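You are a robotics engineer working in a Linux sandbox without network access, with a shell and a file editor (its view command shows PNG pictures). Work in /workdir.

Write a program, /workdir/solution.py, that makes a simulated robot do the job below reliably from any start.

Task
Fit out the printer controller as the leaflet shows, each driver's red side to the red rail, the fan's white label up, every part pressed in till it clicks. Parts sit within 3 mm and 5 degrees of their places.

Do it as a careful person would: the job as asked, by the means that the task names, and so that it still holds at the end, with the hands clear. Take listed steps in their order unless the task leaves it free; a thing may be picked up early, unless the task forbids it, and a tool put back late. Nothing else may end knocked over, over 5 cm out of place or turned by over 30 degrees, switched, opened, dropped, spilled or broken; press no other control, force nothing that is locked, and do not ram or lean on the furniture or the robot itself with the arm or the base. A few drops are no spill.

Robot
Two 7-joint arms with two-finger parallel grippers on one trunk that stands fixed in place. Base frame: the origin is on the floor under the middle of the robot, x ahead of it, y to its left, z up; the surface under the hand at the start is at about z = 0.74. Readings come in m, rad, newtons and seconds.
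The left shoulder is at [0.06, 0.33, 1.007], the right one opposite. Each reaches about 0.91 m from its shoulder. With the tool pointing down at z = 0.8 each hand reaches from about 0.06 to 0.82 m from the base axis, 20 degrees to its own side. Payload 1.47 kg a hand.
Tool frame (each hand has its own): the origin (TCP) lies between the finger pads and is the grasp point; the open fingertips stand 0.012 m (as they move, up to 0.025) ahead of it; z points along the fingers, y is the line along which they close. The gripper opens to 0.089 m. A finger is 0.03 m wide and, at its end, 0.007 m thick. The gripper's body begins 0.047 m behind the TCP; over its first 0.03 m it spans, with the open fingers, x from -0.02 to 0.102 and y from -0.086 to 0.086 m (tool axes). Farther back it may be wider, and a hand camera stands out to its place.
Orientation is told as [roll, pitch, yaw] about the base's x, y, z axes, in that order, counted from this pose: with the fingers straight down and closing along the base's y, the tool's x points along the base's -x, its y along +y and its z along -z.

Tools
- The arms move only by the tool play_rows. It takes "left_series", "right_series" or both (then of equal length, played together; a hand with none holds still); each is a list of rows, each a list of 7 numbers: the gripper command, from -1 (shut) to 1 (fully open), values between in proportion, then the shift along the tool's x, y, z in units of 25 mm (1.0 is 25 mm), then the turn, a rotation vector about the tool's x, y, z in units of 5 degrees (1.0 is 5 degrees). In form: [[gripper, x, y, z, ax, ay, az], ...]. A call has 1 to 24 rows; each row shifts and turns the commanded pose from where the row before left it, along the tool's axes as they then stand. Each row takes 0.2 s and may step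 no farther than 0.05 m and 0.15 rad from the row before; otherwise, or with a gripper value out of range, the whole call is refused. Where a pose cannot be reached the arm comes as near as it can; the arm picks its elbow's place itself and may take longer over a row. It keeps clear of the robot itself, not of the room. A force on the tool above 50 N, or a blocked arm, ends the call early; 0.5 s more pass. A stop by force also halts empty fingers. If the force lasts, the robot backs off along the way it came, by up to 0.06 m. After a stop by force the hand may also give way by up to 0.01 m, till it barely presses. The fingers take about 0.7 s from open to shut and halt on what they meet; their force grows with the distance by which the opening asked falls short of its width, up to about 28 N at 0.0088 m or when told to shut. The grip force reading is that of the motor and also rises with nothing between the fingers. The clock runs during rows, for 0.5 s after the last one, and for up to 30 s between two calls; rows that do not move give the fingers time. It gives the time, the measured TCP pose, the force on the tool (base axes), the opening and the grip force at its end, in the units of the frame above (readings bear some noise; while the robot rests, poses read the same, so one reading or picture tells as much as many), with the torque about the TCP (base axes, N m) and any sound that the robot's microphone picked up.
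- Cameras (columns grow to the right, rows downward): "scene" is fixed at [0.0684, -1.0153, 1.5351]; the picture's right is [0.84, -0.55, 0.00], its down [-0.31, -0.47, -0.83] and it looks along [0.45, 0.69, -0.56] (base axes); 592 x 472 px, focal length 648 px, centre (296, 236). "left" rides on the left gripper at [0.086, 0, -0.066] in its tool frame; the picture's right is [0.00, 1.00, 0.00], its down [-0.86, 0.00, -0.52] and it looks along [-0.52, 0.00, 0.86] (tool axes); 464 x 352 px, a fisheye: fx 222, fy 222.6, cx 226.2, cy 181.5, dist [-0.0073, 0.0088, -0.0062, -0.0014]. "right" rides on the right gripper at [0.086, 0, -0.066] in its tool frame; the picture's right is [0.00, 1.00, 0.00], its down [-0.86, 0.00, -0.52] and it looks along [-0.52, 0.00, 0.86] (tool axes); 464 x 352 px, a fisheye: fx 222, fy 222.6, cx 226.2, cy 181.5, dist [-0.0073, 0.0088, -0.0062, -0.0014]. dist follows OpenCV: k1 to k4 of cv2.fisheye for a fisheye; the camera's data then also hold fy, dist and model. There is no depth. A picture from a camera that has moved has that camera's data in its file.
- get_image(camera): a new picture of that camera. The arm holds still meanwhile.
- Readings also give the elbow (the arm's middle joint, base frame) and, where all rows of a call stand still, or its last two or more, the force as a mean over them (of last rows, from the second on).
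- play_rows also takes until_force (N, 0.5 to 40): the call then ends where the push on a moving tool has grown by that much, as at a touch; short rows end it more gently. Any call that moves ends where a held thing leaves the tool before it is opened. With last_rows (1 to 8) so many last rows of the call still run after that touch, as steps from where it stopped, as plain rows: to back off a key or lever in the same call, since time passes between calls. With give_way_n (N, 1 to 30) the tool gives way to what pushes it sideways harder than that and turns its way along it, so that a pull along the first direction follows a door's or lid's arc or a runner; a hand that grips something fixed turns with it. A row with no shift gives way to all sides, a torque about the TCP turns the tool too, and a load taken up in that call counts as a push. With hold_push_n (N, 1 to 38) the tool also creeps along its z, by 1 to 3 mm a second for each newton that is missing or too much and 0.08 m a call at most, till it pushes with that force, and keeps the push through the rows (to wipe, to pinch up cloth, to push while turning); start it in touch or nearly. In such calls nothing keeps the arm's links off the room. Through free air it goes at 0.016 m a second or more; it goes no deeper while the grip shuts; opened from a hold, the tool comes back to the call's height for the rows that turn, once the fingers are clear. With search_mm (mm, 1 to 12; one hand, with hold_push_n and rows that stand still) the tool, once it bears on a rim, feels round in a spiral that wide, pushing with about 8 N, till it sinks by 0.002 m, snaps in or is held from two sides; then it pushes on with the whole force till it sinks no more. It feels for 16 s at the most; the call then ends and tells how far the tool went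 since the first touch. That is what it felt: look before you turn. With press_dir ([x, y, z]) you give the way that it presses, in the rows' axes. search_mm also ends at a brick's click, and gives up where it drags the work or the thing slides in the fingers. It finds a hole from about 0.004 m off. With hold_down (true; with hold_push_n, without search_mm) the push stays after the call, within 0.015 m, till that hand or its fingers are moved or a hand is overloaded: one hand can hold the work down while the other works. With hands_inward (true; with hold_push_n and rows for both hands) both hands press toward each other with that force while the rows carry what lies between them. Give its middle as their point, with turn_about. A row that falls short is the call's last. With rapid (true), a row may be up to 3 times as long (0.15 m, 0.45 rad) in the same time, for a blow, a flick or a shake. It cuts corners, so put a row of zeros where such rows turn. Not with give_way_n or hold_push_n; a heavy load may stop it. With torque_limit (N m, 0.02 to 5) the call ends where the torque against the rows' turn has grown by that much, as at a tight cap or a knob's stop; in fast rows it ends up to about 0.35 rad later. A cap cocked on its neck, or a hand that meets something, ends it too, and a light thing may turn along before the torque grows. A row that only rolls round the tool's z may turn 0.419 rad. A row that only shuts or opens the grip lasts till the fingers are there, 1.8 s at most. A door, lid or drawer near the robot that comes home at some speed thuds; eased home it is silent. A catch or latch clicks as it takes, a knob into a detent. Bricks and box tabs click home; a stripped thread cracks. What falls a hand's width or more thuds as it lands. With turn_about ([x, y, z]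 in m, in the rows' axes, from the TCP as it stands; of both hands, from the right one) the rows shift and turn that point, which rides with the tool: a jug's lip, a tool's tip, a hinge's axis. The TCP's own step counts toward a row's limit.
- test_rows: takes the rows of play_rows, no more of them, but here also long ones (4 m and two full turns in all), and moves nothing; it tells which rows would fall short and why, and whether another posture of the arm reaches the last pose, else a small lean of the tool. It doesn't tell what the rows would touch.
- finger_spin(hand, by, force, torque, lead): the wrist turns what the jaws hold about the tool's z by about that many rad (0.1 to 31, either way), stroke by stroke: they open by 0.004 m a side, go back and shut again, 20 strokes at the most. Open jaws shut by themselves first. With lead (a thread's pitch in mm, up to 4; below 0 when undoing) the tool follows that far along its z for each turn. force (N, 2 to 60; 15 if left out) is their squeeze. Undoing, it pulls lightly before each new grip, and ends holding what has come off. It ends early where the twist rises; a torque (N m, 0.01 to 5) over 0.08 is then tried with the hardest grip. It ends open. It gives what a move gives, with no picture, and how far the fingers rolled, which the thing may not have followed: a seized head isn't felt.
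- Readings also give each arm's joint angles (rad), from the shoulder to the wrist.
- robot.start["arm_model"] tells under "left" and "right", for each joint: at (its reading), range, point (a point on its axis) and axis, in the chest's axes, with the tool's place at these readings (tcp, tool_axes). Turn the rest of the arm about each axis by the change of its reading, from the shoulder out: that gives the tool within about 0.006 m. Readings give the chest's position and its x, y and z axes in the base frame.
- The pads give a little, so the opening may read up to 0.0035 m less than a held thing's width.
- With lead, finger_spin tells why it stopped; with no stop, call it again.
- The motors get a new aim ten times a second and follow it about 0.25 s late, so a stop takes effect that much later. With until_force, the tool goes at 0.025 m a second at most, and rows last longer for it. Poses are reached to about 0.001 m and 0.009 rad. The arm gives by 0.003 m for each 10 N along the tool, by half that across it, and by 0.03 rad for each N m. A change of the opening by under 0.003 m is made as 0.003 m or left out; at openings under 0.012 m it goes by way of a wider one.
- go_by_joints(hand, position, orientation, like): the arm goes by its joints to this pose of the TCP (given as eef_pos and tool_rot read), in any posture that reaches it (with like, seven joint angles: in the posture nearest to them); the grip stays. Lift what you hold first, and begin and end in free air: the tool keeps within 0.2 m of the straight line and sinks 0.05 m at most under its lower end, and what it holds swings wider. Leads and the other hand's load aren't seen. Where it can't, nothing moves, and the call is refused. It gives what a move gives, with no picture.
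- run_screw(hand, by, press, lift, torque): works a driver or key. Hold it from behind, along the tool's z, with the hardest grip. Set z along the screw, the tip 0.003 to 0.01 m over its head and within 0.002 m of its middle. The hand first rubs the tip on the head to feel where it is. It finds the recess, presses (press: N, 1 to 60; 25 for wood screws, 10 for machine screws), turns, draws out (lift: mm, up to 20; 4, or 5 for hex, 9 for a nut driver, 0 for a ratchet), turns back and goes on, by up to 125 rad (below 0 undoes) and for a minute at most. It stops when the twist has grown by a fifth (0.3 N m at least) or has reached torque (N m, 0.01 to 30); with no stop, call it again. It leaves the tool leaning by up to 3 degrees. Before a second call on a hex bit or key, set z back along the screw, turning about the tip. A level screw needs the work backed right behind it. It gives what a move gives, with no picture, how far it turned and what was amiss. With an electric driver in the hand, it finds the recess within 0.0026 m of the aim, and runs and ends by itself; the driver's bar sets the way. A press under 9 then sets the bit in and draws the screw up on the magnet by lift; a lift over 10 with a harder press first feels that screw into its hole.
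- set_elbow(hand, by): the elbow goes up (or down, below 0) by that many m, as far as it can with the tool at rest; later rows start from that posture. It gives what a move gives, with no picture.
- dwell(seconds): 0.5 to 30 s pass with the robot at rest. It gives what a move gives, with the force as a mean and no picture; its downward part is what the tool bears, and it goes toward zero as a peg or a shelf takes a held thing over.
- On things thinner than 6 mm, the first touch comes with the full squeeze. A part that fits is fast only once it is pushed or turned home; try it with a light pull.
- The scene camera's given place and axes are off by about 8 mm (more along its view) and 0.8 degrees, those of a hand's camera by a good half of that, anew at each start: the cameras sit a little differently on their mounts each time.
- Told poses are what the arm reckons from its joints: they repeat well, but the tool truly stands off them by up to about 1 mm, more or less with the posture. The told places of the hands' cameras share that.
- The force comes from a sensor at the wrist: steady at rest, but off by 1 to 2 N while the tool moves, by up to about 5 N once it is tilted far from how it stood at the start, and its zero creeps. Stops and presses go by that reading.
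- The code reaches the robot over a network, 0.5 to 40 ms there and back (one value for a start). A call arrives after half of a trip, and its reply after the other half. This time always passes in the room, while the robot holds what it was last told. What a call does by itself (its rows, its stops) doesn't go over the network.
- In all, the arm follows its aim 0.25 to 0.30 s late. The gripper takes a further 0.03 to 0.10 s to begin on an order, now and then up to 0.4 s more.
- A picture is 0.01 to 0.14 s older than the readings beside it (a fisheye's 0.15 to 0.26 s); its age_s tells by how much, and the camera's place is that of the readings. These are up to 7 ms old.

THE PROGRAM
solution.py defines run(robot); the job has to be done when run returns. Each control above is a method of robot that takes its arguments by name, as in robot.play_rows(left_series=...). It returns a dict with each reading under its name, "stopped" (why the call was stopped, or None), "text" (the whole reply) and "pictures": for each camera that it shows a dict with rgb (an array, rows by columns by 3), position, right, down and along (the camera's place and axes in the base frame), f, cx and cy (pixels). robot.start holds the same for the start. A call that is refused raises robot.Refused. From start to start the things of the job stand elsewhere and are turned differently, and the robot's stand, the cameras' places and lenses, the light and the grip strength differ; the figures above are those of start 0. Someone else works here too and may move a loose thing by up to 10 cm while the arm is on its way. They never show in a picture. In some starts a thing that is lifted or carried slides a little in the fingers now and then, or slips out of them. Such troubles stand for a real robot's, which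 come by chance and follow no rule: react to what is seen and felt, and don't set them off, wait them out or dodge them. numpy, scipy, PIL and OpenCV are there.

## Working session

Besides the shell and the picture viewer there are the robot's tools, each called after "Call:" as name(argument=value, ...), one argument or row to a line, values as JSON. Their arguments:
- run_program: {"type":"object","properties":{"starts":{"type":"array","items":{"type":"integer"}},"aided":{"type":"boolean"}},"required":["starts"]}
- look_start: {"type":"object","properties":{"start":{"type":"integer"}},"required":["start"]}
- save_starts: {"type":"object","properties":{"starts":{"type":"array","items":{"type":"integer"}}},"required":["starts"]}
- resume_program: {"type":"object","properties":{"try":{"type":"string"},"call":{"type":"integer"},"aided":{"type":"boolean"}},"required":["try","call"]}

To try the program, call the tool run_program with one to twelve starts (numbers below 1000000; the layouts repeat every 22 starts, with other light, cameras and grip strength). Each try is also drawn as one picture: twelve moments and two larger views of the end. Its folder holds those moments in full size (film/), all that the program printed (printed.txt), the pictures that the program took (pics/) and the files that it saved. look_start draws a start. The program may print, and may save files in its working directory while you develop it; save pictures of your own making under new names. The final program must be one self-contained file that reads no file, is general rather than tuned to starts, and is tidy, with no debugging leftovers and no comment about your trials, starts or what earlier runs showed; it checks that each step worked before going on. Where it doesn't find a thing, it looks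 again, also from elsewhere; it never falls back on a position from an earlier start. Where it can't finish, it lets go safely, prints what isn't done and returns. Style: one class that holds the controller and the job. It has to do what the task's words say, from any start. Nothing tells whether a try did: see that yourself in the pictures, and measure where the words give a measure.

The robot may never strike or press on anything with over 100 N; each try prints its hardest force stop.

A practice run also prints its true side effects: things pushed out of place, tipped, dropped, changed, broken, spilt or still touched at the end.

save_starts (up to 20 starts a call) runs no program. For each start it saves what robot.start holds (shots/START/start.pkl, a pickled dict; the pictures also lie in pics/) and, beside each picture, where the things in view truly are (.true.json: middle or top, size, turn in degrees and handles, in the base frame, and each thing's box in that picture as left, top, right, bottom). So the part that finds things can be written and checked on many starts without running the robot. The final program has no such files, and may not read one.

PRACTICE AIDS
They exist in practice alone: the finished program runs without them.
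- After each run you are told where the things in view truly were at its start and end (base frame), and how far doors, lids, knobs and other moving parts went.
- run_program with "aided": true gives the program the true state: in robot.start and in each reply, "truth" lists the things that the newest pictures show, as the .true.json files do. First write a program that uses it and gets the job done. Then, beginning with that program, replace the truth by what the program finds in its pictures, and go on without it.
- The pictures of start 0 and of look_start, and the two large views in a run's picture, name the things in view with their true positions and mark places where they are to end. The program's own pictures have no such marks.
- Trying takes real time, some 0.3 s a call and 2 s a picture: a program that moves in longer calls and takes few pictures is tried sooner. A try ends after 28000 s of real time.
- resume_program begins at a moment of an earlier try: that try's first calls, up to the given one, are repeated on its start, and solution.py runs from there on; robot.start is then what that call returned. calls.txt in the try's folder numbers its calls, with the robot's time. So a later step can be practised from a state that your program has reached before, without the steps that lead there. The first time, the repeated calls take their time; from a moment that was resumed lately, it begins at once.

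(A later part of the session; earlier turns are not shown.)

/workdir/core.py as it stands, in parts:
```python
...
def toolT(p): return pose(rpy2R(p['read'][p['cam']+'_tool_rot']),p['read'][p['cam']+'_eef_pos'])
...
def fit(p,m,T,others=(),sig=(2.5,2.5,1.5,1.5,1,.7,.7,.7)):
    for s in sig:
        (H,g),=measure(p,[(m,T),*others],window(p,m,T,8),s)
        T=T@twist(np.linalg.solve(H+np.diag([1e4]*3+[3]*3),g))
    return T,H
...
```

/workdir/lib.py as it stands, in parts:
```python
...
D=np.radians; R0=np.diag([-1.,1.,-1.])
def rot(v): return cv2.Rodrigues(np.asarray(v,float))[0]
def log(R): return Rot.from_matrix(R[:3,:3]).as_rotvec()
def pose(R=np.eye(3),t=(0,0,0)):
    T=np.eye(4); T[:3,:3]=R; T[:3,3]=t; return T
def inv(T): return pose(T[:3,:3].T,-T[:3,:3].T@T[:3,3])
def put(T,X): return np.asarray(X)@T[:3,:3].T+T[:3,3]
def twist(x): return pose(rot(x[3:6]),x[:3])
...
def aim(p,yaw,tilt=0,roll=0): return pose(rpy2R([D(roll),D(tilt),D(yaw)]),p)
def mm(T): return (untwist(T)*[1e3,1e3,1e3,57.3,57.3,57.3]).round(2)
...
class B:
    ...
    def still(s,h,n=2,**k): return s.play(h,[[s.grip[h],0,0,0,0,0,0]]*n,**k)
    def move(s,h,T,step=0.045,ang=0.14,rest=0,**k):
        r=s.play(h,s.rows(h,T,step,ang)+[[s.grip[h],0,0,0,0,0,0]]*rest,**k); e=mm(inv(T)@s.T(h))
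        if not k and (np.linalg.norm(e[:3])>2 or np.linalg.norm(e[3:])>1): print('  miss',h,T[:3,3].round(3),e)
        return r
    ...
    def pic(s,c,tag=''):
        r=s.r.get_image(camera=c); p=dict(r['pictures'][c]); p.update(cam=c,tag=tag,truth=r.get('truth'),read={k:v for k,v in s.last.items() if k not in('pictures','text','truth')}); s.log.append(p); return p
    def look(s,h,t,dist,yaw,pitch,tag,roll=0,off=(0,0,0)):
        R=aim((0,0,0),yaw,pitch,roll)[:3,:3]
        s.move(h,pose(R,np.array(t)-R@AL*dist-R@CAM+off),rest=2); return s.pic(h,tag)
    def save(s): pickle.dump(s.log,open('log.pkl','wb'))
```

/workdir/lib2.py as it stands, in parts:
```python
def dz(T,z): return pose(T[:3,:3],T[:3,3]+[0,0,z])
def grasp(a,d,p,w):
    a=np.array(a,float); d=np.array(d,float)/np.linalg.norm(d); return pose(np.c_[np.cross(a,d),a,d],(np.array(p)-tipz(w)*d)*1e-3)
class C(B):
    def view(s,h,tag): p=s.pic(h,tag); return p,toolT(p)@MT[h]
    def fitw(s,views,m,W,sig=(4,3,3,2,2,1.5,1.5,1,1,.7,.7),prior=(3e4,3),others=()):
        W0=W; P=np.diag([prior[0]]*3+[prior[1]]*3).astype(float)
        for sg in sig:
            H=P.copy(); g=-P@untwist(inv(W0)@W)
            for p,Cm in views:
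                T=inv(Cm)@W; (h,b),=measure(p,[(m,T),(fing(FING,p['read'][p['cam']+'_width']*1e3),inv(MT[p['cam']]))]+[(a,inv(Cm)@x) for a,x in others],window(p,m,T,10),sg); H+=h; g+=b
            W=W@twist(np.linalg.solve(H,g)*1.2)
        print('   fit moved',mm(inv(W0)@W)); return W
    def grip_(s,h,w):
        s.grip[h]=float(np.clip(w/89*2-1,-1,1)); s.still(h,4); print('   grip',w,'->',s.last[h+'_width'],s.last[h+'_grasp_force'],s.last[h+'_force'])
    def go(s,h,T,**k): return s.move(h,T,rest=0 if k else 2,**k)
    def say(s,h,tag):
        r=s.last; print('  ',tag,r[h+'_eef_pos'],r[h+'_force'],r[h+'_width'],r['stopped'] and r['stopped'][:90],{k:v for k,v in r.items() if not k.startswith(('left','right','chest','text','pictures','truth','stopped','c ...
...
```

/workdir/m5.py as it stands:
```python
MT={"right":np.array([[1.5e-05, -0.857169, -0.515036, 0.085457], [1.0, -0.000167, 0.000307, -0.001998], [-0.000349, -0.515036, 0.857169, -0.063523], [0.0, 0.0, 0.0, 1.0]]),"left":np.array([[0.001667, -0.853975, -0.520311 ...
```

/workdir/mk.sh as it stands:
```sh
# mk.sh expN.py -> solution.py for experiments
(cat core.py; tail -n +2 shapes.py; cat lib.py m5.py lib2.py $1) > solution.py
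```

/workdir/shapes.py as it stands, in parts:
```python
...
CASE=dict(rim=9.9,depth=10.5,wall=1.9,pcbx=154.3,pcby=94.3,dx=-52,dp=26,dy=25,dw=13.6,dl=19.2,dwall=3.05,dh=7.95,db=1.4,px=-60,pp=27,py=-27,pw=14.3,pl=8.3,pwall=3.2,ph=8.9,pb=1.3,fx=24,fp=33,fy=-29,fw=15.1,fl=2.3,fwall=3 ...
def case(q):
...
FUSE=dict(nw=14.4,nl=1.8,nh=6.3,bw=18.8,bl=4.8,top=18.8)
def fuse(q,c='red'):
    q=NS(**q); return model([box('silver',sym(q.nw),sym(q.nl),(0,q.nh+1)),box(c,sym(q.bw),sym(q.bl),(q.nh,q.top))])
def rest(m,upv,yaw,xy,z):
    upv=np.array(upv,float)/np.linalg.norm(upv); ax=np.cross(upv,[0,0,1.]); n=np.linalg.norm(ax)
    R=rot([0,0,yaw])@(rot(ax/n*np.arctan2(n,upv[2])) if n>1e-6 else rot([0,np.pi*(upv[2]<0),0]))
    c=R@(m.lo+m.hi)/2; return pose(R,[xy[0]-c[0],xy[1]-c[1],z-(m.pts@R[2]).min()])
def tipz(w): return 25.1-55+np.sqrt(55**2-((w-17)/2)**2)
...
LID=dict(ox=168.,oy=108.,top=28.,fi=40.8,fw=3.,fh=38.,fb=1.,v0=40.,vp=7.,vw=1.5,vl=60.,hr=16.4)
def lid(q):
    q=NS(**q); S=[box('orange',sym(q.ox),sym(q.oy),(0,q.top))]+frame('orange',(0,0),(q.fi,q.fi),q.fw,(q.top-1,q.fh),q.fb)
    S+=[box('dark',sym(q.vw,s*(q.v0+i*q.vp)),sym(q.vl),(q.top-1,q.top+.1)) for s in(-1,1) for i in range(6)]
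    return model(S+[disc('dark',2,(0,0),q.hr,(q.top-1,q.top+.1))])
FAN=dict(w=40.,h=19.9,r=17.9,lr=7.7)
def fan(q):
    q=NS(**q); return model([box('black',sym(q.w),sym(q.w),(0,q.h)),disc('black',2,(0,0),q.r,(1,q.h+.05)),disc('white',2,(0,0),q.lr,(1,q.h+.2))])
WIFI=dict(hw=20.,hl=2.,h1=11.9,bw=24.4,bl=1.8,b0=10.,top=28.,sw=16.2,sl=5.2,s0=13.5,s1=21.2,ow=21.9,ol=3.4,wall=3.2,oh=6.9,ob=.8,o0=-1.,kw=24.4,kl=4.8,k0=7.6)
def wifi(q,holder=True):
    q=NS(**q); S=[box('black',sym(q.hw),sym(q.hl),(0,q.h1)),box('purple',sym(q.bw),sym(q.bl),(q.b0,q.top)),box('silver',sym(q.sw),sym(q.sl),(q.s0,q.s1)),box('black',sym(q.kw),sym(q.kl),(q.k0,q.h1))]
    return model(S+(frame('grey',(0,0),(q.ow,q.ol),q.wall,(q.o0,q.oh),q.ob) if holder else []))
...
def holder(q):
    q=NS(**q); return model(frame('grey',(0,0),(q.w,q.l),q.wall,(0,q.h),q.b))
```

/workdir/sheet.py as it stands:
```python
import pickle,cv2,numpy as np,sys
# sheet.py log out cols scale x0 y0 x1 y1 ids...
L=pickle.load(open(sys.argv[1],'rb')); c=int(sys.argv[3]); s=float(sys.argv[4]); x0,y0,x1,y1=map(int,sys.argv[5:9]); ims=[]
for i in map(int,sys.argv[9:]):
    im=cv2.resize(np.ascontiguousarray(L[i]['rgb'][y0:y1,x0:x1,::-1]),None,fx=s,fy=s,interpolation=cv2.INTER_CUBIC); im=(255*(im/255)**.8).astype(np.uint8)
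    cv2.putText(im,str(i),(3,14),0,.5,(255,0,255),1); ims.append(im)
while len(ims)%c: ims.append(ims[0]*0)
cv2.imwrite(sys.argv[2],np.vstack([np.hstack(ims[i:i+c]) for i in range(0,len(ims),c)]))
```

Call:
resume_program(
  try="007_start5",
  call=47,
)

```text
start 5: the program ran to its end; ended at 71 s after 11 calls; force stops 0; side effects: cb driver is still touched; picture: runs/008_start5/film.png
truly, at the start (base frame, m): controller case middle [0.549, -0.04, 0.762], turned -90.0 degrees; driver module middle [0.688, -0.232, 0.76], turned -59.0 degrees; driver module middle [0.448, 0.074, 0.748], turned 52.0 degrees; driver module middle [0.695, -0.27, 0.76], turned 18.0 degrees; driver module middle [0.427, -0.147, 0.748], turned -161.0 degrees; driver module middle [0.544, -0.344, 0.76], turned -15.0 degrees; terminal plug middle [0.598, -0.17, 0.758], turned 44.0 degrees; terminal plug middle [0.597, -0.307, 0.758], turned 3.0 degrees; terminal plug middle [0.705, -0.17, 0.758], turned -166.0 degrees; flat fuse middle [0.428, 0.007, 0.743], turned -20.0 degrees; flat fuse middle [0.406, -0.03, 0.743], turned 176.0 degrees; wifi module middle [0.504, 0.195, 0.767], turned -90.0 degrees; controller lid middle [0.643, 0.157, 0.774], turned 28.0 degrees; lid fan middle [0.684, -0.103, 0.762], turned -19.0 degrees; microfibre cloth middle [0.608, -0.513, 0.76], its own corners [[0.596, -0.498, 0.741], [0.553, -0.582, 0.741], [0.68, -0.527, 0.741], [0.673, -0.41, 0.741]], 22% lying open; controller kit board middle [0.609, -0.04, 0.75], turned -90.0 degrees
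truly, at the end (base frame, m): controller case middle [0.548, -0.04, 0.762], turned -90.0 degrees; driver module middle [0.688, -0.232, 0.76], turned -59.0 degrees; driver module middle [0.448, 0.074, 0.748], turned 52.0 degrees; driver module middle [0.695, -0.27, 0.76], turned 18.0 degrees; driver module middle [0.572, 0.012, 0.775], turned -90.0 degrees; driver module middle [0.544, -0.344, 0.76], turned -15.0 degrees; terminal plug middle [0.598, -0.17, 0.758], turned 44.0 degrees; terminal plug middle [0.597, -0.307, 0.758], turned 3.0 degrees; terminal plug middle [0.705, -0.17, 0.758], turned -166.0 degrees; flat fuse middle [0.428, 0.007, 0.743], turned -20.0 degrees; flat fuse middle [0.406, -0.03, 0.743], turned 176.0 degrees; wifi module middle [0.504, 0.195, 0.767], turned -90.0 degrees; controller lid middle [0.643, 0.157, 0.774], turned 28.0 degrees; lid fan middle [0.684, -0.103, 0.762], turned -19.0 degrees; controller kit board middle [0.609, -0.04, 0.75], turned -90.0 degrees; leaflet middle [0.87, -0.081, 0.873], turned -90.0 degrees
5, -0.0049], [0.0043, 0.0027, 1.0]], 'slides': [False, False, False, False, False, False, False], 'tcp': [0.381, 0.0889, 0.0769], 'tool_axes': [[-1.0, -0.0017, 0.0044], [-0.0017, 1.0, -0.0027], [-0.0043, -0.0027, -1.0]]}, 'right': {'at': [1.32436, -0.46565, -1.10863, 2.11464, -0.43337, 1.27409, -2.7454], 'range': [[-3.05433, 3.05433], [-2.02458, 2.05949], [-3.05433, 3.05433], [-0.05236, 3.15905], [-3.05433, 3.05433], [-1.65806, 3.10669], [-3.05433, 3.05433]], 'point': [[0.06, -0.33, 0.0], [0.06, -0.33, 0.0], [0.0279, -0.4576, 0.2618], [0.0786, -0.4488, 0.2723], [0.4123, -0.3446, 0.2399], [0.4123, -0.3446, 0.2399], [0.4826, -0.3152, 0.1431]], 'axis': [[0.0, 0.0, 1.0], [-0.9698, 0.244, 0.0], [-0.1096, -0.4355, 0.8935], [-0.2372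, 0.8844, 0.402], [0.8827, 0.369, -0.2909], [-0.3856, 0.9227, 0.0002], [0.0013, 0.0008, -1.0]], 'slides': [False, False, False, False, False, False, False], 'tcp': [0.4828, -0.3151, -0.0067], 'tool_axes': [[-1.0, 0.0003, -0.0013], [0.0003, 1.0, 0.0008], [0.0013, 0.0008, -1.0]]}}}
   touch [0.5741, 0.0121, 0.8023] [-0.2, -0.1, 0.6] 0.0141 stopped in row 7 (right hand): the force on the tool changed by as much as was asked; the  {}
       2.0 [0.003, -0.061, -1.573] [0.03, -0.09, 0.0] ["stopped in row 7 (right hand): the force on the tool changed by as much as was asked; the commanded pose now lies on the row's line, as far along as the tool got"]
   hold8 [0.574, 0.0119, 0.8023] [0.2, 0.4, 6.7] 0.0141 None {}
       1.7 [0.005, -0.054, -1.572] [0.08, -0.01, -0.01] []
   hold14 [0.5741, 0.0118, 0.8022] [-1.4, 0.4, 12.1] 0.0141 None {}
       1.8 [0.005, -0.051, -1.571] [0.16, -0.1, -0.01] []
   hold20 [0.5741, 0.0116, 0.8021] [-1.6, -0.4, 18.7] 0.0141 None {}
       1.7 [0.005, -0.045, -1.571] [0.2, -0.06, -0.03] []
   hold26 [0.574, 0.0109, 0.8015] [-1.3, 0.5, 25.1] 0.0141 None {}
       1.8 [0.007, -0.044, -1.569] [0.15, 0.04, -0.02] []
   hold32 [0.5738, 0.0109, 0.8015] [-0.8, 1.2, 31.3] 0.0141 None {}
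       1.7 [0.014, -0.044, -1.569] [0.03, 0.05, -0.01] []
   hold38 [0.5738, 0.0108, 0.8013] [-1.0, 1.8, 37.2] 0.0141 None {}
       1.8 [0.017, -0.038, -1.567] [0.09, -0.01, -0.07] []
   still [0.5738, 0.0108, 0.8013] [-1.1, 1.7, 37.1] 0.0141 None {}
       1.1 [0.017, -0.038, -1.567] [0.1, -0.02, -0.06] []
   grip 22 -> 0.0221 0.2 [-0.5, -0.1, -0.1]
   open [0.5736, 0.0105, 0.8013] [-0.5, -0.1, -0.1] 0.0221 None {}
   up [0.5683, 0.006, 0.8005] [4.1, 0.7, 3.0] 0.0227 None {}
       0.8 [-0.002, -0.061, -1.567] [0.09, -0.15, -0.01] []
```

```bash
cd /workdir
sed -i "s/'stopped','clock'))/'stopped','clock','arm_model'))/" lib2.py
cat > exp5.py <<'EOF'
def run(robot):
    b=C(robot); h='right'; b.grip[h]=-1.; b.say(h,'start')
    def do(tag,rows,**k):
        t=b.last['clock']; b.last=robot.play_rows(right_series=rows,**k); b.say(h,tag); print('      ',round(b.last['clock']-t,1),b.last['right_tool_rot'],b.last['right_wrist_torque'],[l[:200] for l in b.last['text'].split('\n') if not l.startswith(('left','right','chest','clock','stopped in row'))])
    Z=[[-1,0,0,0,0,0,0]]
    b.go(h,aim([.574,.0122-.078,.82],-90)); b.go(h,aim([.574,.0122-.078,.812],-90)); b.pic(h)
    do('touch',[[-1,0,0,.08,0,0,0]]*8,until_force=5)
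    for f in(8,14,20,26,32,38):
        do('hold%d'%f,Z*6,hold_push_n=f,give_way_n=2)
        if b.last.get('heard'): break
    do('relieve',Z*8,hold_push_n=1,give_way_n=1)
    b.grip_(h,22); b.say(h,'open'); do('up',[[-.5,0,0,-1,0,0,0]]); b.pic(h)
EOF
sh mk.sh exp5.py
```

```text
(no output)
```

Call:
resume_program(
  try="007_start5",
  call=46,
)

```text
start 5: the program ran to its end; ended at 70 s after 13 calls; force stops 0; side effects: none; picture: runs/009_start5/film.png
truly, at the start (base frame, m): controller case middle [0.549, -0.04, 0.762], turned -90.0 degrees; driver module middle [0.688, -0.232, 0.76], turned -59.0 degrees; driver module middle [0.448, 0.074, 0.748], turned 52.0 degrees; driver module middle [0.695, -0.27, 0.76], turned 18.0 degrees; driver module middle [0.427, -0.147, 0.748], turned -161.0 degrees; driver module middle [0.544, -0.344, 0.76], turned -15.0 degrees; terminal plug middle [0.598, -0.17, 0.758], turned 44.0 degrees; terminal plug middle [0.597, -0.307, 0.758], turned 3.0 degrees; terminal plug middle [0.705, -0.17, 0.758], turned -166.0 degrees; flat fuse middle [0.428, 0.007, 0.743], turned -20.0 degrees; flat fuse middle [0.406, -0.03, 0.743], turned 176.0 degrees; wifi module middle [0.504, 0.195, 0.767], turned -90.0 degrees; controller lid middle [0.643, 0.157, 0.774], turned 28.0 degrees; lid fan middle [0.684, -0.103, 0.762], turned -19.0 degrees; microfibre cloth middle [0.608, -0.513, 0.76], its own corners [[0.596, -0.498, 0.741], [0.553, -0.582, 0.741], [0.68, -0.527, 0.741], [0.673, -0.41, 0.741]], 22% lying open; controller kit board middle [0.609, -0.04, 0.75], turned -90.0 degrees
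truly, at the end (base frame, m): controller case middle [0.547, -0.041, 0.762], turned -91.0 degrees; driver module middle [0.688, -0.232, 0.76], turned -59.0 degrees; driver module middle [0.448, 0.074, 0.748], turned 52.0 degrees; driver module middle [0.695, -0.27, 0.76], turned 18.0 degrees; driver module middle [0.572, -0.067, 0.776], turned -90.0 degrees; driver module middle [0.544, -0.344, 0.76], turned -15.0 degrees; terminal plug middle [0.598, -0.17, 0.758], turned 44.0 degrees; terminal plug middle [0.597, -0.307, 0.758], turned 3.0 degrees; terminal plug middle [0.705, -0.17, 0.758], turned -166.0 degrees; flat fuse middle [0.428, 0.007, 0.743], turned -20.0 degrees; flat fuse middle [0.406, -0.03, 0.743], turned 176.0 degrees; wifi module middle [0.504, 0.195, 0.767], turned -90.0 degrees; controller lid middle [0.643, 0.157, 0.774], turned 28.0 degrees; lid fan middle [0.684, -0.103, 0.762], turned -19.0 degrees; controller kit board middle [0.609, -0.04, 0.75], turned -90.0 degrees; leaflet middle [0.87, -0.081, 0.873], turned -90.0 degrees
   start [0.573, 0.0116, 0.8197] [-0.2, -0.2, 0.3] 0.0141 None {'taken': ''}
   touch [0.5747, -0.0672, 0.8069] [-0.1, -0.2, 1.1] 0.0141 stopped in row 5 (right hand): the force on the tool changed by as much as was asked; the  {}
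       1.6 [0.0, 0.0, -1.569] [0.02, -0.01, 0.0] []
   hold8 [0.5747, -0.0672, 0.8069] [-2.5, -1.0, 8.7] 0.0141 None {}
       1.8 [0.001, 0.002, -1.569] [-0.05, 0.06, 0.01] []
   hold14 [0.5745, -0.0672, 0.8063] [-1.6, -0.9, 12.1] 0.0141 None {}
       1.7 [0.007, 0.005, -1.569] [-0.01, -0.04, 0.0] []
   hold20 [0.5742, -0.0672, 0.8047] [-0.9, -1.1, 18.3] 0.0141 None {}
       1.8 [0.01, 0.005, -1.571] [0.01, 0.02, 0.01] []
   hold26 [0.5742, -0.0674, 0.804] [-2.4, -1.1, 26.0] 0.0141 None {}
       1.7 [0.016, 0.009, -1.571] [0.03, 0.06, 0.0] []
   hold32 [0.574, -0.0677, 0.8009] [-0.9, -1.6, 31.5] 0.0141 None {'heard': 'snap'}
       1.8 [0.019, 0.016, -1.571] [0.18, 0.09, 0.01] ['heard: snap']
   relieve [0.5722, -0.0685, 0.8011] [2.1, 0.9, 1.6] 0.0141 None {}
       2.1 [0.017, 0.002, -1.573] [0.14, -0.06, 0.0] []
   grip 22 -> 0.0221 0.0 [-0.4, -0.2, -0.1]
   open [0.571, -0.0689, 0.8001] [-0.4, -0.2, -0.1] 0.0221 None {}
   up [0.5705, -0.0691, 0.8251] [-0.3, 0.0, 0.2] 0.0221 None {}
       0.7 [0.017, 0.002, -1.573] [-0.01, -0.05, 0.0] []
```

```bash
cd /workdir; cat >> lib2.py <<'EOF'
    def do(s,h,tag,rows,**k):
        t=s.last['clock']; s.last=s.r.play_rows(**{h+'_series':rows},**k); s.say(h,tag+' %.1fs'%(s.last['clock']-t))
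    def press(s,h,mode):
        g=s.grip[h]; Z=[[g,0,0,0,0,0,0]]; s.do(h,'touch',[[g,0,0,.08,0,0,0]]*8,until_force=5)
        for f in(10,18,27,37):
            s.do(h,'hold%d'%f,Z*6,hold_push_n=f,give_way_n=1.5)
            if s.last.get('heard'): break
        if mode=='steps':
            for k in(.66,.35,.12): s.do(h,'ease',Z*4,hold_push_n=max(1,f*k),give_way_n=1)
    def jup(s,h,d):
        s.last=s.r.go_by_joints(hand=h,position=list(np.add(s.last[h+'_eef_pos'],[0,0,d])),orientation=s.last[h+'_tool_rot'],like=s.last[h+'_joint angles']); s.say(h,'jup')
        s.do(h,'up25',[[s.grip[h],0,0,-1,0,0,0]])
def yawof(T): return np.degrees(np.arctan2(T[0,1]*-1,T[1,1]))
def flat(W): return pose(rot([0,0,np.arctan2(W[1,0],W[0,0])]),W[:3,3])
def near(Ts,yaw): return min(Ts,key=lambda T:abs((yawof(T)-yaw+180)%360-180))
EOF
cat > exp6.py <<'EOF'
def run(robot):
    b=C(robot); h='left'; S=np.array([.37,.24,.7405]); FL=twist([0,0,0,0,0,np.pi])
    try:
        b.move('right',aim([0.4,-0.4,1.05],0)); b.grip_(h,45)
        mc=case(CASE); WC=pose(rot([0,0,-np.pi/2]),[.549,-.04,.7625])
        def two(m,W,ys,d=.135,tag=''):
            V=[]
            for y in ys: b.look(h,put(W,(m.lo+m.hi)/2),d,y,15,tag); V.append((b.log[-1],toolT(b.log[-1])@MT[h]))
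            return b.fitw(V,m,W)
        def insert(m,G,sock,yaw,mode,w,base=None,mb=mc):
            WB=WC if base is None else base
            k=near([WB@sock@inv(G),WB@sock@FL@inv(G)],yaw); F=inv(WB)@k
            b.go(h,pose(k[:3,:3],[k[0,3],k[1,3],max(k[2,3]+.03,b.T(h)[2,3])])); b.go(h,dz(k,.02)); v=b.view(h,'hover'); W=b.T(h)@G
            b.fitw([v],m,W,prior=(1e6,30),sig=(1.5,1,1,.7,.7,.7),others=[(mb,WB)]); WB=flat(b.fitw([v],mb,WB,others=[(m,W)],sig=(2,1.5,1,1,.7,.7)))
            T=WB@F; b.go(h,dz(T,.012)); print('goal',T[:3,3].round(4),mm(inv(dz(T,.012))@b.T(h))); b.press(h,mode); b.grip_(h,w+8); b.say(h,'open')
            if mode=='joints': b.jup(h,.02)
            else: b.do(h,'up25',[[b.grip[h],0,0,-1,0,0,0]])
            b.go(h,dz(T,.06)); b.pic(h,'after'); return WB
        print('fuse'); m=fuse(FUSE); W=two(m,rest(m,(0,-1,0),D(-20),(.428,.007),.74),(60,150),tag='fuse')
        if W[1,2]>0: W=two(m,rest(m,(0,1,0),D(-20),(.428,.007),.74),(60,150),tag='fuse')
        if W[2,1]<0: W=W@FL
        c=put(W,[0,0,.012]); y0=np.degrees(np.arctan2(W[1,2],W[0,2]))%360; print('yaw',y0)
        T=aim([c[0],c[1],.7412+tipz(19)*1e-3],y0); b.go(h,dz(T,.04)); b.grip_(h,30); b.go(h,T); b.pic(h,'pre'); b.grip_(h,0); G=inv(b.T(h))@W; b.go(h,dz(T,.06)); b.pic(h,'held')
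        T=aim(S+[0,0,.001+tipz(19)*1e-3],75); b.move(h,aim(dz(T,.08)[:3,3],(y0+75)/2)); b.go(h,dz(T,.04)); b.go(h,T); W=b.T(h)@G; b.grip_(h,30); b.go(h,dz(T,.03)); V=[b.view(h,'spot')]
        s,c=np.sin(D(58)),np.cos(D(58)); e=np.array([0,s,-c]); d=-np.array([0,c,s]); g=grasp(np.cross(d,e),d,np.array([0,-2.4,13.5])+15*e,19)
        b.go(h,dz(W@g,.03)); V.append(b.view(h,'spot')); W=b.fitw(V,m,W); hd=W[:3,2]*[1,1,0]; hd/=np.linalg.norm(hd); W=pose(np.c_[np.cross([0,0,1],hd),[0,0,1],hd],[W[0,3],W[1,3],.7429]); T=W@g
        b.go(h,dz(T,.006)); b.move(h,dz(T,-.004),step=.002,until_force=2); b.say(h,'touch'); print(mm(inv(T)@b.T(h))); b.pic(h,'pre'); b.grip_(h,0); G=inv(b.T(h))@W; b.go(h,dz(T,.07)); v=b.view(h,'held'); b.fitw([v],m,b.T(h)@G,prior=(1e6,30))
        mh=holder(dict(w=15.9,l=3.3,wall=3.2,h=8,b=.8)); WH=pose(rot([0,0,np.pi/2]),[.504,.145,.7525])
        b.go(h,aim([.42,.2,.86],40)); WH=flat(two(mh,WH,(60,0),.16,'holder')); T=WH@pose(t=[0,0,.004])@inv(G); print('yaw',yawof(T))
        b.go(h,dz(T,.04)); b.go(h,dz(T,.01)); b.pic(h,'hover'); b.move(h,dz(T,-.001),step=.002,until_force=3); b.say(h,'in holder'); print(mm(inv(T)@b.T(h))); b.pic(h,'down'); b.grip_(h,28); b.say(h,'open'); b.pic(h,'released'); b.go(h,dz(T,.05))
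        W=WH@pose(t=[0,0,.001]); T=near([W@grasp((0,k,0),(0,0,-1),(0,0,10.5),5) for k in(1,-1)],90); b.go(h,dz(T,.03)); b.grip_(h,16); v=b.view(h,'stand'); b.fitw([v],m,W,others=[(mh,WH)])
        b.go(h,T); b.pic(h,'pre'); b.grip_(h,0); G=inv(b.T(h))@W; b.move(h,dz(T,.01),step=.002,until_force=30); b.say(h,'pull'); b.go(h,dz(T,.08))
        WC=insert(m,G,pose(t=[.024,-.029,0]),90,'joints',5)
        print('wifi'); m=wifi(WIFI); b.go(h,aim([.5,.15,.87],90)); W=flat(two(m,pose(rot([0,0,-np.pi/2]),[.504,.195,.7528]),(10,70),.15,'wifi')); m=wifi(WIFI,False)
        T=near([W@grasp((0,k,0),(0,0,-1),(0,0,13.5),5) for k in(1,-1)],90); b.go(h,dz(T,.04)); b.grip_(h,16); b.go(h,T); b.pic(h,'pre'); b.grip_(h,0); G=inv(b.T(h))@W
        for k in(.003,.006,.01): b.move(h,dz(T,k),step=.002,until_force=30); b.say(h,'pull')
        b.go(h,dz(T,.08)); WC=insert(m,G,pose(t=[.052,-.003,0]),90,'steps',5)
        print('lid'); m=lid(LID); b.go(h,aim([.58,.1,.9],90)); b.grip_(h,65); W=flat(two(m,pose(rot([0,0,D(28)]),[.643,.157,.7578]),(90,30),.19,'lid'))
        T=near([W@grasp((0,k,0),(0,0,-1),(0,0,29.5),47) for k in(1,-1)],30); b.go(h,dz(T,.03)); b.go(h,T); b.grip_(h,0); G=inv(b.T(h))@W; b.go(h,dz(T,.07)); b.still(h,3); b.say(h,'lid weight'); b.pic('scene','lid')
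        WC=insert(m,G,pose(t=[0,0,.0099]),90,'steps',47); WL=WC@pose(t=[0,0,.0099]); WL=flat(b.fitw([b.view(h,'lid on')],m,WL))
        print('fan'); mf=fan(FAN); b.move(h,aim([0.4,0.35,1.0],30)); h='right'; b.move(h,aim([.6,-.15,.9],-30)); b.grip_(h,55); W=flat(two(mf,pose(rot([0,0,D(-19)]),[.684,-.103,.7528]),(-80,-20),.15,'fan'))
        T=near([W@grasp((0,k,0),(0,0,-1),(0,0,11.5),40) for k in(1,-1)],-20); b.go(h,dz(T,.03)); b.go(h,T); b.grip_(h,0); G=inv(b.T(h))@W; b.go(h,dz(T,.1))
        insert(mf,G,pose(t=[0,0,.028]),-90,'joints',40,WL,m)
    finally: b.save()
EOF
sh mk.sh exp6.py
```

```text
(no output)
```

Call:
run_program(
  starts=[5],
)

```text
start 5: the program ran to its end; ended at 195 s after 147 calls; force stops 0; side effects: none; picture: runs/010_start5/film.png
truly, at the start (base frame, m): controller case middle [0.549, -0.04, 0.762], turned -90.0 degrees; driver module middle [0.688, -0.232, 0.76], turned -59.0 degrees; driver module middle [0.448, 0.074, 0.748], turned 52.0 degrees; driver module middle [0.695, -0.27, 0.76], turned 18.0 degrees; driver module middle [0.427, -0.147, 0.748], turned -161.0 degrees; driver module middle [0.544, -0.344, 0.76], turned -15.0 degrees; terminal plug middle [0.598, -0.17, 0.758], turned 44.0 degrees; terminal plug middle [0.597, -0.307, 0.758], turned 3.0 degrees; terminal plug middle [0.705, -0.17, 0.758], turned -166.0 degrees; flat fuse middle [0.428, 0.007, 0.743], turned -20.0 degrees; flat fuse middle [0.406, -0.03, 0.743], turned 176.0 degrees; wifi module middle [0.504, 0.195, 0.767], turned -90.0 degrees; controller lid middle [0.643, 0.157, 0.774], turned 28.0 degrees; lid fan middle [0.684, -0.103, 0.762], turned -19.0 degrees; microfibre cloth middle [0.608, -0.513, 0.76], its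 own corners [[0.596, -0.498, 0.741], [0.553, -0.582, 0.741], [0.68, -0.527, 0.741], [0.673, -0.41, 0.741]], 22% lying open; controller kit board middle [0.609, -0.04, 0.75], turned -90.0 degrees
truly, at the end (base frame, m): controller case middle [0.549, -0.04, 0.762], turned -90.0 degrees; driver module middle [0.688, -0.232, 0.76], turned -59.0 degrees; driver module middle [0.448, 0.074, 0.748], turned 52.0 degrees; driver module middle [0.695, -0.27, 0.76], turned 18.0 degrees; driver module middle [0.427, -0.147, 0.748], turned -161.0 degrees; driver module middle [0.544, -0.344, 0.76], turned -15.0 degrees; terminal plug middle [0.598, -0.17, 0.758], turned 44.0 degrees; terminal plug middle [0.597, -0.307, 0.758], turned 3.0 degrees; terminal plug middle [0.705, -0.17, 0.758], turned -166.0 degrees; flat fuse middle [0.406, -0.03, 0.743], turned 176.0 degrees; wifi module middle [0.544, -0.039, 0.774], turned -171.0 degrees; controller lid middle [0.549, -0.04, 0.788], turned 90.0 degrees; lid fan middle [0.549, -0.04, 0.809], turned -90.0 degrees; controller kit board middle [0.609, -0.04, 0.75], turned -90.0 degrees; leaflet middle [0.87, -0.081, 0.873], turned -90.0 degrees
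pen [0.5442, -0.078, 0.8075] [0.1, 0.3, -0.3] 0.0128 None {}
   up25 0.7s [0.5441, -0.0763, 0.828] [0.1, 0.3, -0.6] 0.0128 None {}
  miss left [ 0.545 -0.092  0.859] [-12.22   0.17  24.85   0.17   0.4   -0.25]
lid
   grip 65 -> 0.0646 0.0 [-0.2, 0.0, -0.2]
   fit moved [-0.93 -0.06  0.02 -0.86  0.37 -0.35]
   grip 0 -> 0.0467 27.6 [0.1, 0.0, 0.3]
   lid weight [0.6415, 0.157, 0.8809] [0.4, 0.2, -1.9] 0.0467 None {}
   fit moved [-0.19 -0.08 -0.58  0.07  0.15 -0.  ]
   fit moved [-0.4  -0.43  1.89 -0.66 -0.74  0.01]
goal [ 0.5478 -0.0388  0.8256] [-0.74  0.34 -0.16  0.06  0.06 -0.28]
   touch 2.2s [0.5477, -0.039, 0.8255] [0.4, -0.1, -0.7] 0.0467 stopped in row 8 (left hand): the force on the tool changed by as much as was asked; the c {}
   hold10 1.8s [0.5481, -0.0394, 0.8252] [-0.4, 1.1, 9.5] 0.0467 None {}
   hold18 1.7s [0.5483, -0.0397, 0.825] [-0.1, 1.2, 16.1] 0.0467 None {}
   hold27 1.8s [0.5482, -0.0393, 0.8239] [-0.7, 1.3, 26.1] 0.0467 None {'heard': 'snap'}
   ease 1.3s [0.5481, -0.0393, 0.8238] [2.2, -2.0, 17.4] 0.0467 None {}
   ease 1.4s [0.5481, -0.0393, 0.8238] [0.8, -3.0, 8.8] 0.0467 None {}
   ease 1.4s [0.5479, -0.0393, 0.8237] [0.6, -2.9, 1.5] 0.0467 None {}
   grip 55 -> 0.055 0.0 [0.4, 0.2, -0.5]
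   open [0.5479, -0.039, 0.8237] [0.4, 0.2, -0.5] 0.055 None {}
   up25 0.8s [0.548, -0.038, 0.8458] [-0.1, 0.0, -0.6] 0.055 None {}
   fit moved [ 0.36 -0.01 -3.06 -0.3   0.12  0.02]
fan
  miss left [0.4  0.35 1.  ] [-2.26 -0.49 -2.3  -0.11 -0.17  0.21]
   grip 55 -> 0.0547 0.0 [-0.2, -0.3, 0.1]
  miss right [ 0.706 -0.111  0.821] [ 2.67 -5.12  0.78 -3.06 -0.01 10.35]
   fit moved [ 0.21 -0.21 -0.13  0.02  0.26 -0.19]
   grip 0 -> 0.04 28.1 [-0.4, -0.2, 0.2]
   fit moved [ 0.17 -0.12  0.61  0.37  0.14  0.16]
   fit moved [-0.22  1.68  1.8  -0.01  0.11  0.07]
goal [ 0.5493 -0.039   0.8362] [-0.81  0.03 -0.46 -0.    0.29  0.14]
   touch 2.1s [0.5489, -0.0392, 0.8366] [-0.1, -0.4, 0.4] 0.04 stopped in row 8 (right hand): the force on the tool changed by as much as was asked; the  {}
   hold10 1.7s [0.5493, -0.0388, 0.8364] [-0.2, -0.5, 7.5] 0.04 None {}
   hold18 1.8s [0.5493, -0.0389, 0.8363] [-0.5, 0.3, 16.6] 0.04 None {}
   hold27 1.7s [0.549, -0.0392, 0.8354] [-1.5, 0.3, 25.9] 0.04 None {'heard': 'snap'}
   grip 48 -> 0.048 0.1 [-0.3, -0.1, 0.5]
   open [0.549, -0.0392, 0.8354] [-0.3, -0.1, 0.5] 0.048 None {}
   jup [0.5495, -0.0389, 0.8554] [-0.3, -0.5, 0.0] 0.048 None {}
   up25 0.7s [0.549, -0.0393, 0.88] [-0.5, -0.2, 0.4] 0.048 None {}
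```

```bash
cd /workdir; head -62 runs/010_start5/printed.txt | cut -c1-150; python3 -c "
import pickle
L=pickle.load(open('runs/010_start5/log.pkl','rb'));print([(i,p['tag']) for i,p in enumerate(L)])"
python3 sheet.py runs/010_start5/log.pkl tmp/a.png 6 1.6 146 140 306 300 $(seq 2 25)
```

```text
   grip 45 -> 0.0451 0.1 [-0.1, 0.0, 0.3]
fuse
   fit moved [  1.18  -6.4   -0.57 -38.1   -4.6    4.91]
   fit moved [ -0.12  -3.8   -1.7  -11.04   0.67   0.71]
yaw 250.61258728281953
   grip 30 -> 0.0304 0.0 [0.0, -0.1, 0.0]
   grip 0 -> 0.0192 27.6 [0.3, 0.3, 0.1]
   grip 30 -> 0.0301 0.0 [0.1, 0.1, 0.1]
   fit moved [-0.39  4.32  1.19 17.1  -0.17 -0.83]
STOP stopped in row 5 (left hand): the force on the tool changed by as much as was asked; the commanded pose now lies on the row's line, as far along 
   touch [0.3745, 0.2554, 0.7662] [1.6, -1.0, 1.0] 0.0304 stopped in row 5 (left hand): the force on the tool changed by as much as was asked; the c {
[-0.24 -0.14  0.21  0.1   0.1  -0.17]
   grip 0 -> 0.0192 27.8 [1.2, -1.2, 1.8]
   fit moved [-0.22  0.12  0.18  4.03  0.15  0.58]
   fit moved [-4.72  0.98 -0.6   2.11  2.55 -0.15]
yaw 0.015479670838644651
   in holder [0.4797, 0.1406, 0.7816] [-0.1, 0.5, -1.3] 0.0192 None {}
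[0.41 0.42 1.01 0.13 0.22 0.08]
   grip 28 -> 0.0282 0.0 [-0.1, 0.0, -1.5]
   open [0.4796, 0.1406, 0.7816] [-0.1, 0.0, -1.5] 0.0282 None {}
   grip 16 -> 0.016 0.0 [0.1, 0.2, -0.1]
   fit moved [-0.53  0.65  0.05  1.14  7.09  1.22]
   grip 0 -> 0.0058 27.4 [0.2, 0.0, 0.0]
   pull [0.5031, 0.14, 0.7993] [0.3, 0.1, -0.3] 0.0058 None {}
   fit moved [ 0.14  0.12  0.16 -1.83  3.76  0.39]
   fit moved [-0.87 -0.56 -0.55 -0.19  0.23 -0.02]
goal [ 0.5188 -0.0634  0.7967] [ 0.1  -0.19 -0.05 -0.   -0.   -0.03]
   touch 1.7s [0.5188, -0.0642, 0.8034] [0.2, -0.2, -0.2] 0.0051 stopped in row 6 (left hand): the force on the tool changed by as much as was asked; 
   hold10 1.8s [0.519, -0.064, 0.802] [-0.2, -0.2, 8.6] 0.0051 None {}
   hold18 1.7s [0.5189, -0.0639, 0.8019] [-0.6, 1.5, 17.3] 0.0051 None {}
   hold27 1.8s [0.5189, -0.0639, 0.7977] [-2.2, 3.0, 26.1] 0.0051 None {'heard': 'snap'}
   grip 13 -> 0.0128 0.0 [0.1, 0.3, -0.2]
   open [0.5189, -0.0639, 0.7977] [0.1, 0.3, -0.2] 0.0128 None {}
   jup [0.5189, -0.0635, 0.8171] [-0.1, 0.2, -0.1] 0.0128 None {}
   up25 0.7s [0.5187, -0.0634, 0.8418] [-0.1, -0.1, -0.1] 0.0128 None {}
wifi
   fit moved [ 0.37 -1.    0.57  0.41  0.75 -0.29]
   grip 16 -> 0.016 0.0 [-0.1, -0.1, -0.5]
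   grip 0 -> 0.0051 27.5 [0.1, -0.1, -0.2]
   pull [0.5031, 0.1946, 0.7952] [-0.9, 0.2, -0.2] 0.0051 None {}
   pull [0.5034, 0.1947, 0.7976] [0.0, 0.2, -0.5] 0.0051 None {}
   pull [0.503, 0.1942, 0.8018] [0.1, 0.0, -0.6] 0.0051 None {}
  miss left [ 0.545 -0.091  0.871] [-13.86   3.11  -0.45   0.11   0.06   0.27]
  miss left [ 0.545 -0.091  0.819] [-13.57   1.95 -47.17   0.17   0.17  -0.25]
   fit moved [ 0.03  0.02 -0.24  1.18 -0.8  -0.47]
   fit moved [ 0.45 -0.36 -0.08 -0.48  0.41  0.  ]
  miss left [ 0.545 -0.092  0.811] [-13.52   0.09 -50.16   0.17   0.17  -0.25]
goal [ 0.5448 -0.0918  0.7994] [-13.52   0.09 -50.16   0.17   0.17  -0.25]
   touch 2.2s [0.5441, -0.0781, 0.8449] [0.3, 0.1, -0.3] 0.0051 None {}
   hold10 1.7s [0.5445, -0.0785, 0.8192] [-0.1, 0.2, -0.3] 0.0051 None {}
   hold18 1.8s [0.5447, -0.0791, 0.8075] [-1.3, 2.6, 16.4] 0.0051 None {}
   hold27 1.7s [0.5446, -0.0789, 0.8075] [-1.0, 2.5, 27.0] 0.0051 None {}
   hold37 1.8s [0.5442, -0.0786, 0.8073] [0.4, 0.8, 35.3] 0.0051 None {}
   ease 1.3s [0.5443, -0.0787, 0.8073] [1.5, -1.8, 25.3] 0.0051 None {}
   ease 1.4s [0.5444, -0.0788, 0.8073] [2.2, -2.8, 13.5] 0.0051 None {}
   ease 1.3s [0.5442, -0.0781, 0.8075] [0.6, -2.0, 5.1] 0.0051 None {}
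   grip 13 -> 0.0128 0.0 [0.1, 0.3, -0.3]
   open [0.5442, -0.078, 0.8075] [0.1, 0.3, -0.3] 0.0128 None {}
   up25 0.7s [0.5441, -0.0763, 0.828] [0.1, 0.3, -0.6] 0.0128 None {}
  miss left [ 0.545 -0.092  0.859] [-12.22   0.17  24.85   0.17   0.4   -0.25]
lid
   grip 65 -> 0.0646 0.0 [-0.2, 0.0, -0.2]
[(0, 'fuse'), (1, 'fuse'), (2, 'fuse'), (3, 'fuse'), (4, 'pre'), (5, 'held'), (6, 'spot'), (7, 'spot'), (8, 'pre'), (9, 'held'), (10, 'holder'), (11, 'holder'), (12, 'hover'), (13, 'down'), (14, 'released'), (15, 'stand'), (16, 'pre'), (17, 'hover'), (18, 'after'), (19, 'wifi'), (20, 'wifi'), (21, 'pre'), (22, 'hover'), (23, 'after'), (24, 'lid'), (25, 'lid'), (26, 'lid'), (27, 'hover'), (28, 'after'), (29, 'lid on'), (30, 'fan'), (31, 'fan'), (32, 'hover'), (33, 'after')]
```

View /workdir/tmp/a.png

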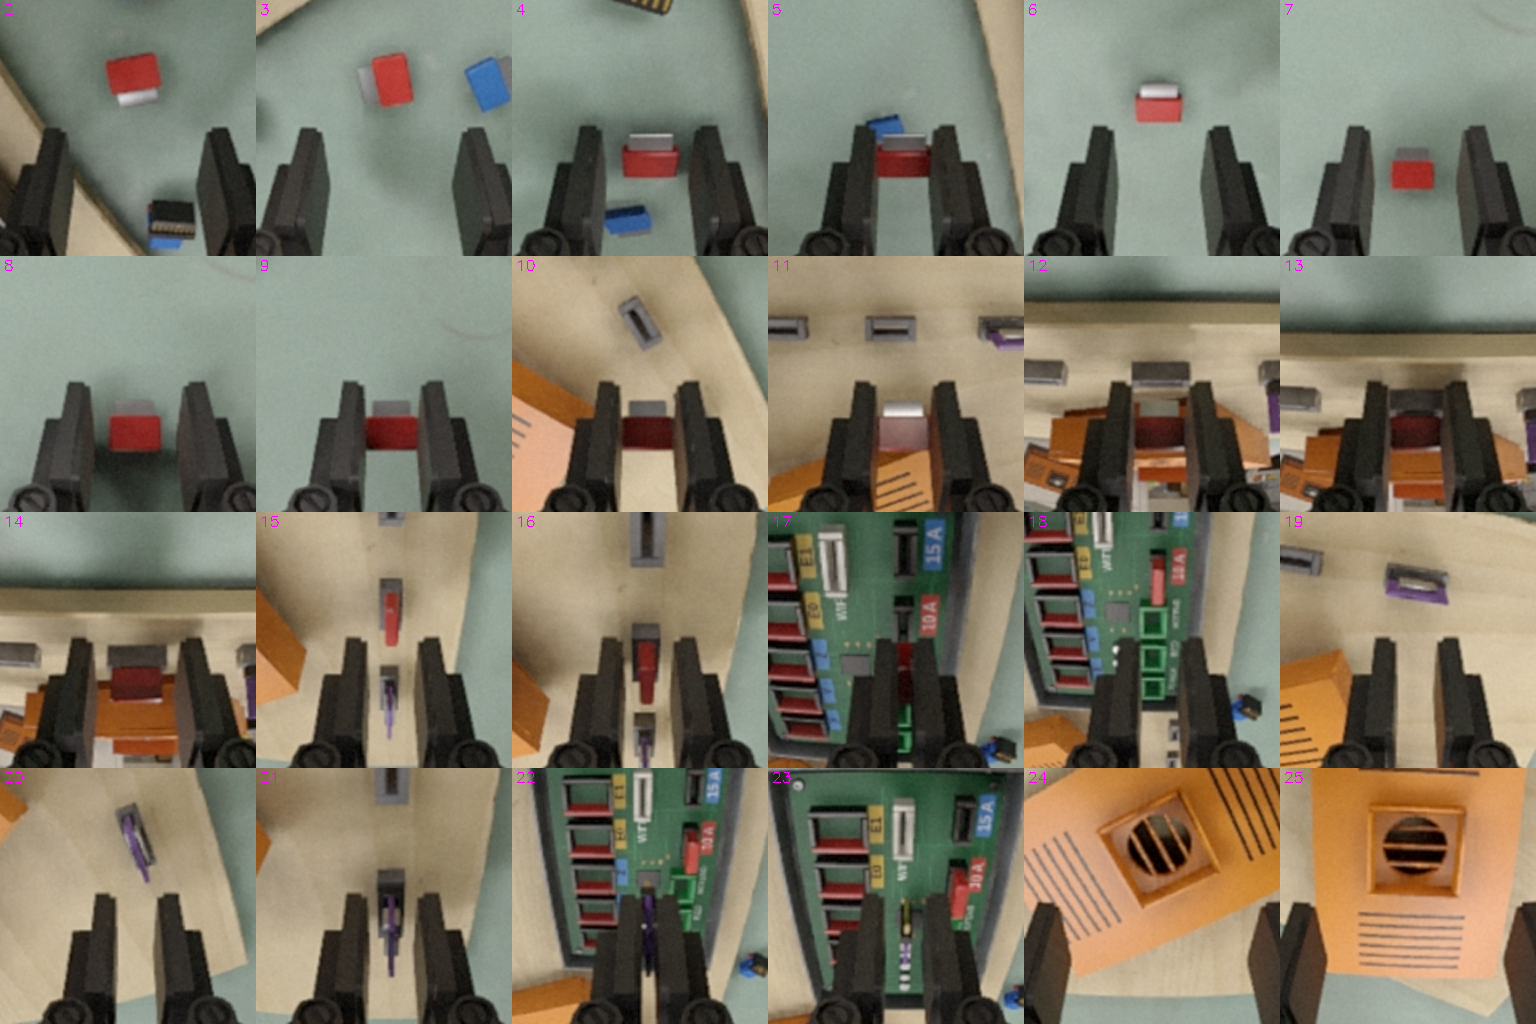

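```bash
cd /workdir
python3 -c "
import pickle
L=pickle.load(open('runs/010_start5/log.pkl','rb'))
for i in(2,4,6,8,10,11,12,15,17,19,20,21,22,23,24,27,29,30,31,32):
    r=L[i]['read'];h=L[i]['cam'];print(i,h,r[h+'_eef_pos'],r[h+'_tool_rot'],r[h+'_joint angles'],r[h+'_elbow'])
print(L[22]['read']['right_elbow'],L[22]['read']['right_joint angles'])
"; ls runs/010_start5/film
```

```text
2 left [0.4416, 0.0318, 0.7854] [0.0, 0.264, 1.048] [0.75, 0.349, -0.169, 2.18, 0.532, 0.668, -1.932] [0.1751, 0.2349, 1.2648]
4 left [0.4278, 0.0068, 0.7662] [-0.004, 0.007, -1.911] [1.607, 0.635, -0.911, 2.115, 0.742, 0.757, 1.445] [0.0939, 0.129, 1.224]
6 left [0.3697, 0.2397, 0.7963] [-0.002, -0.002, 1.306] [1.649, -0.859, -1.466, 2.674, -1.121, 0.991, -0.752] [0.1288, 0.543, 1.203]
8 left [0.3745, 0.2554, 0.7662] [0.003, 1.014, 1.311] [1.391, -1.529, -1.916, 2.419, -0.733, 1.075, -1.574] [0.0562, 0.6281, 1.0019]
10 left [0.5137, 0.1635, 0.8233] [0.004, 0.262, 1.044] [2.185, -1.079, -1.714, 2.042, -0.916, 1.138, -1.213] [0.2529, 0.5141, 1.1389]
11 left [0.5257, 0.1449, 0.8242] [0.003, 0.258, 0.003] [2.47, -1.173, -1.712, 1.751, -0.979, 1.515, -2.154] [0.306, 0.459, 1.1139]
12 left [0.4794, 0.1403, 0.7927] [-0.003, -0.559, -0.002] [2.164, -0.942, -1.702, 2.515, -1.923, 1.007, -1.375] [0.238, 0.5011, 1.1741]
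15 left [0.5032, 0.1401, 0.8183] [0.003, 0.0, 1.573] [2.311, -1.03, -1.693, 2.086, -1.131, 1.22, -0.428] [0.2699, 0.4829, 1.152]
17 left [0.5191, -0.0644, 0.8174] [-0.004, -0.002, 1.574] [3.014, -1.126, -1.874, 1.546, -1.105, 1.311, -0.279] [0.3351, 0.315, 1.119]
19 left [0.5278, 0.1982, 0.8243] [-0.002, 0.26, 0.169] [2.295, -1.288, -1.609, 1.815, -1.07, 1.58, -2.033] [0.2861, 0.5059, 1.0871]
20 left [0.5122, 0.2175, 0.8235] [0.002, 0.258, 1.218] [1.995, -1.244, -1.606, 2.11, -1.075, 1.243, -1.051] [0.2219, 0.5621, 1.0989]
21 left [0.5028, 0.1944, 0.7909] [0.003, 0.004, 1.567] [2.168, -1.051, -1.728, 2.166, -1.192, 1.168, -0.503] [0.248, 0.515, 1.1449]
22 left [0.5433, -0.0776, 0.8666] [0.0, 0.007, 1.576] [3.063, -1.306, -1.602, 1.344, -1.304, 1.595, -0.3] [0.3461, 0.3, 1.0819]
23 left [0.5445, -0.0797, 0.8345] [0.0, 0.011, 1.576] [3.058, -1.382, -1.595, 1.363, -1.377, 1.576, -0.286] [0.3511, 0.302, 1.061]
24 left [0.6428, 0.1703, 0.8726] [0.0, 0.258, 1.569] [2.398, -1.478, -1.429, 1.571, -1.306, 1.518, -0.724] [0.31, 0.489, 1.0421]
27 left [0.5487, -0.0391, 0.8432] [0.002, 0.003, 1.564] [2.934, -1.382, -1.552, 1.473, -1.382, 1.606, -0.309] [0.3519, 0.338, 1.0631]
29 left [0.5472, -0.0397, 0.8861] [-0.002, 0.005, 1.569] [2.944, -1.306, -1.525, 1.438, -1.312, 1.644, -0.318] [0.3471, 0.334, 1.0861]
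30 right [0.6881, -0.1262, 0.8208] [-0.005, 0.26, -1.396] [0.716, 0.974, -0.798, 1.26, 0.955, 1.272, -1.946] [0.283, -0.1859, 1.141]
31 right [0.702, -0.115, 0.8207] [0.005, 0.262, -0.536] [0.353, 1.339, -0.602, 0.36, 0.756, 1.703, -2.449] [0.3471, -0.2559, 1.032]
32 right [0.548, -0.0391, 0.8537] [-0.007, -0.003, -1.574] [1.407, 0.796, -1.112, 1.724, 0.78, 1.145, -1.513] [0.143, -0.115, 1.195]
[-0.009, -0.5051, 1.2379] [0.99, -0.794, -0.829, 2.197, -0.555, 1.55, -2.793]
00_0s.png
01_19s.png
02_31s.png
03_50s.png
04_68s.png
05_84s.png
06_96s.png
07_116s.png
08_140s.png
09_155s.png
10_174s.png
11_195s.png
```

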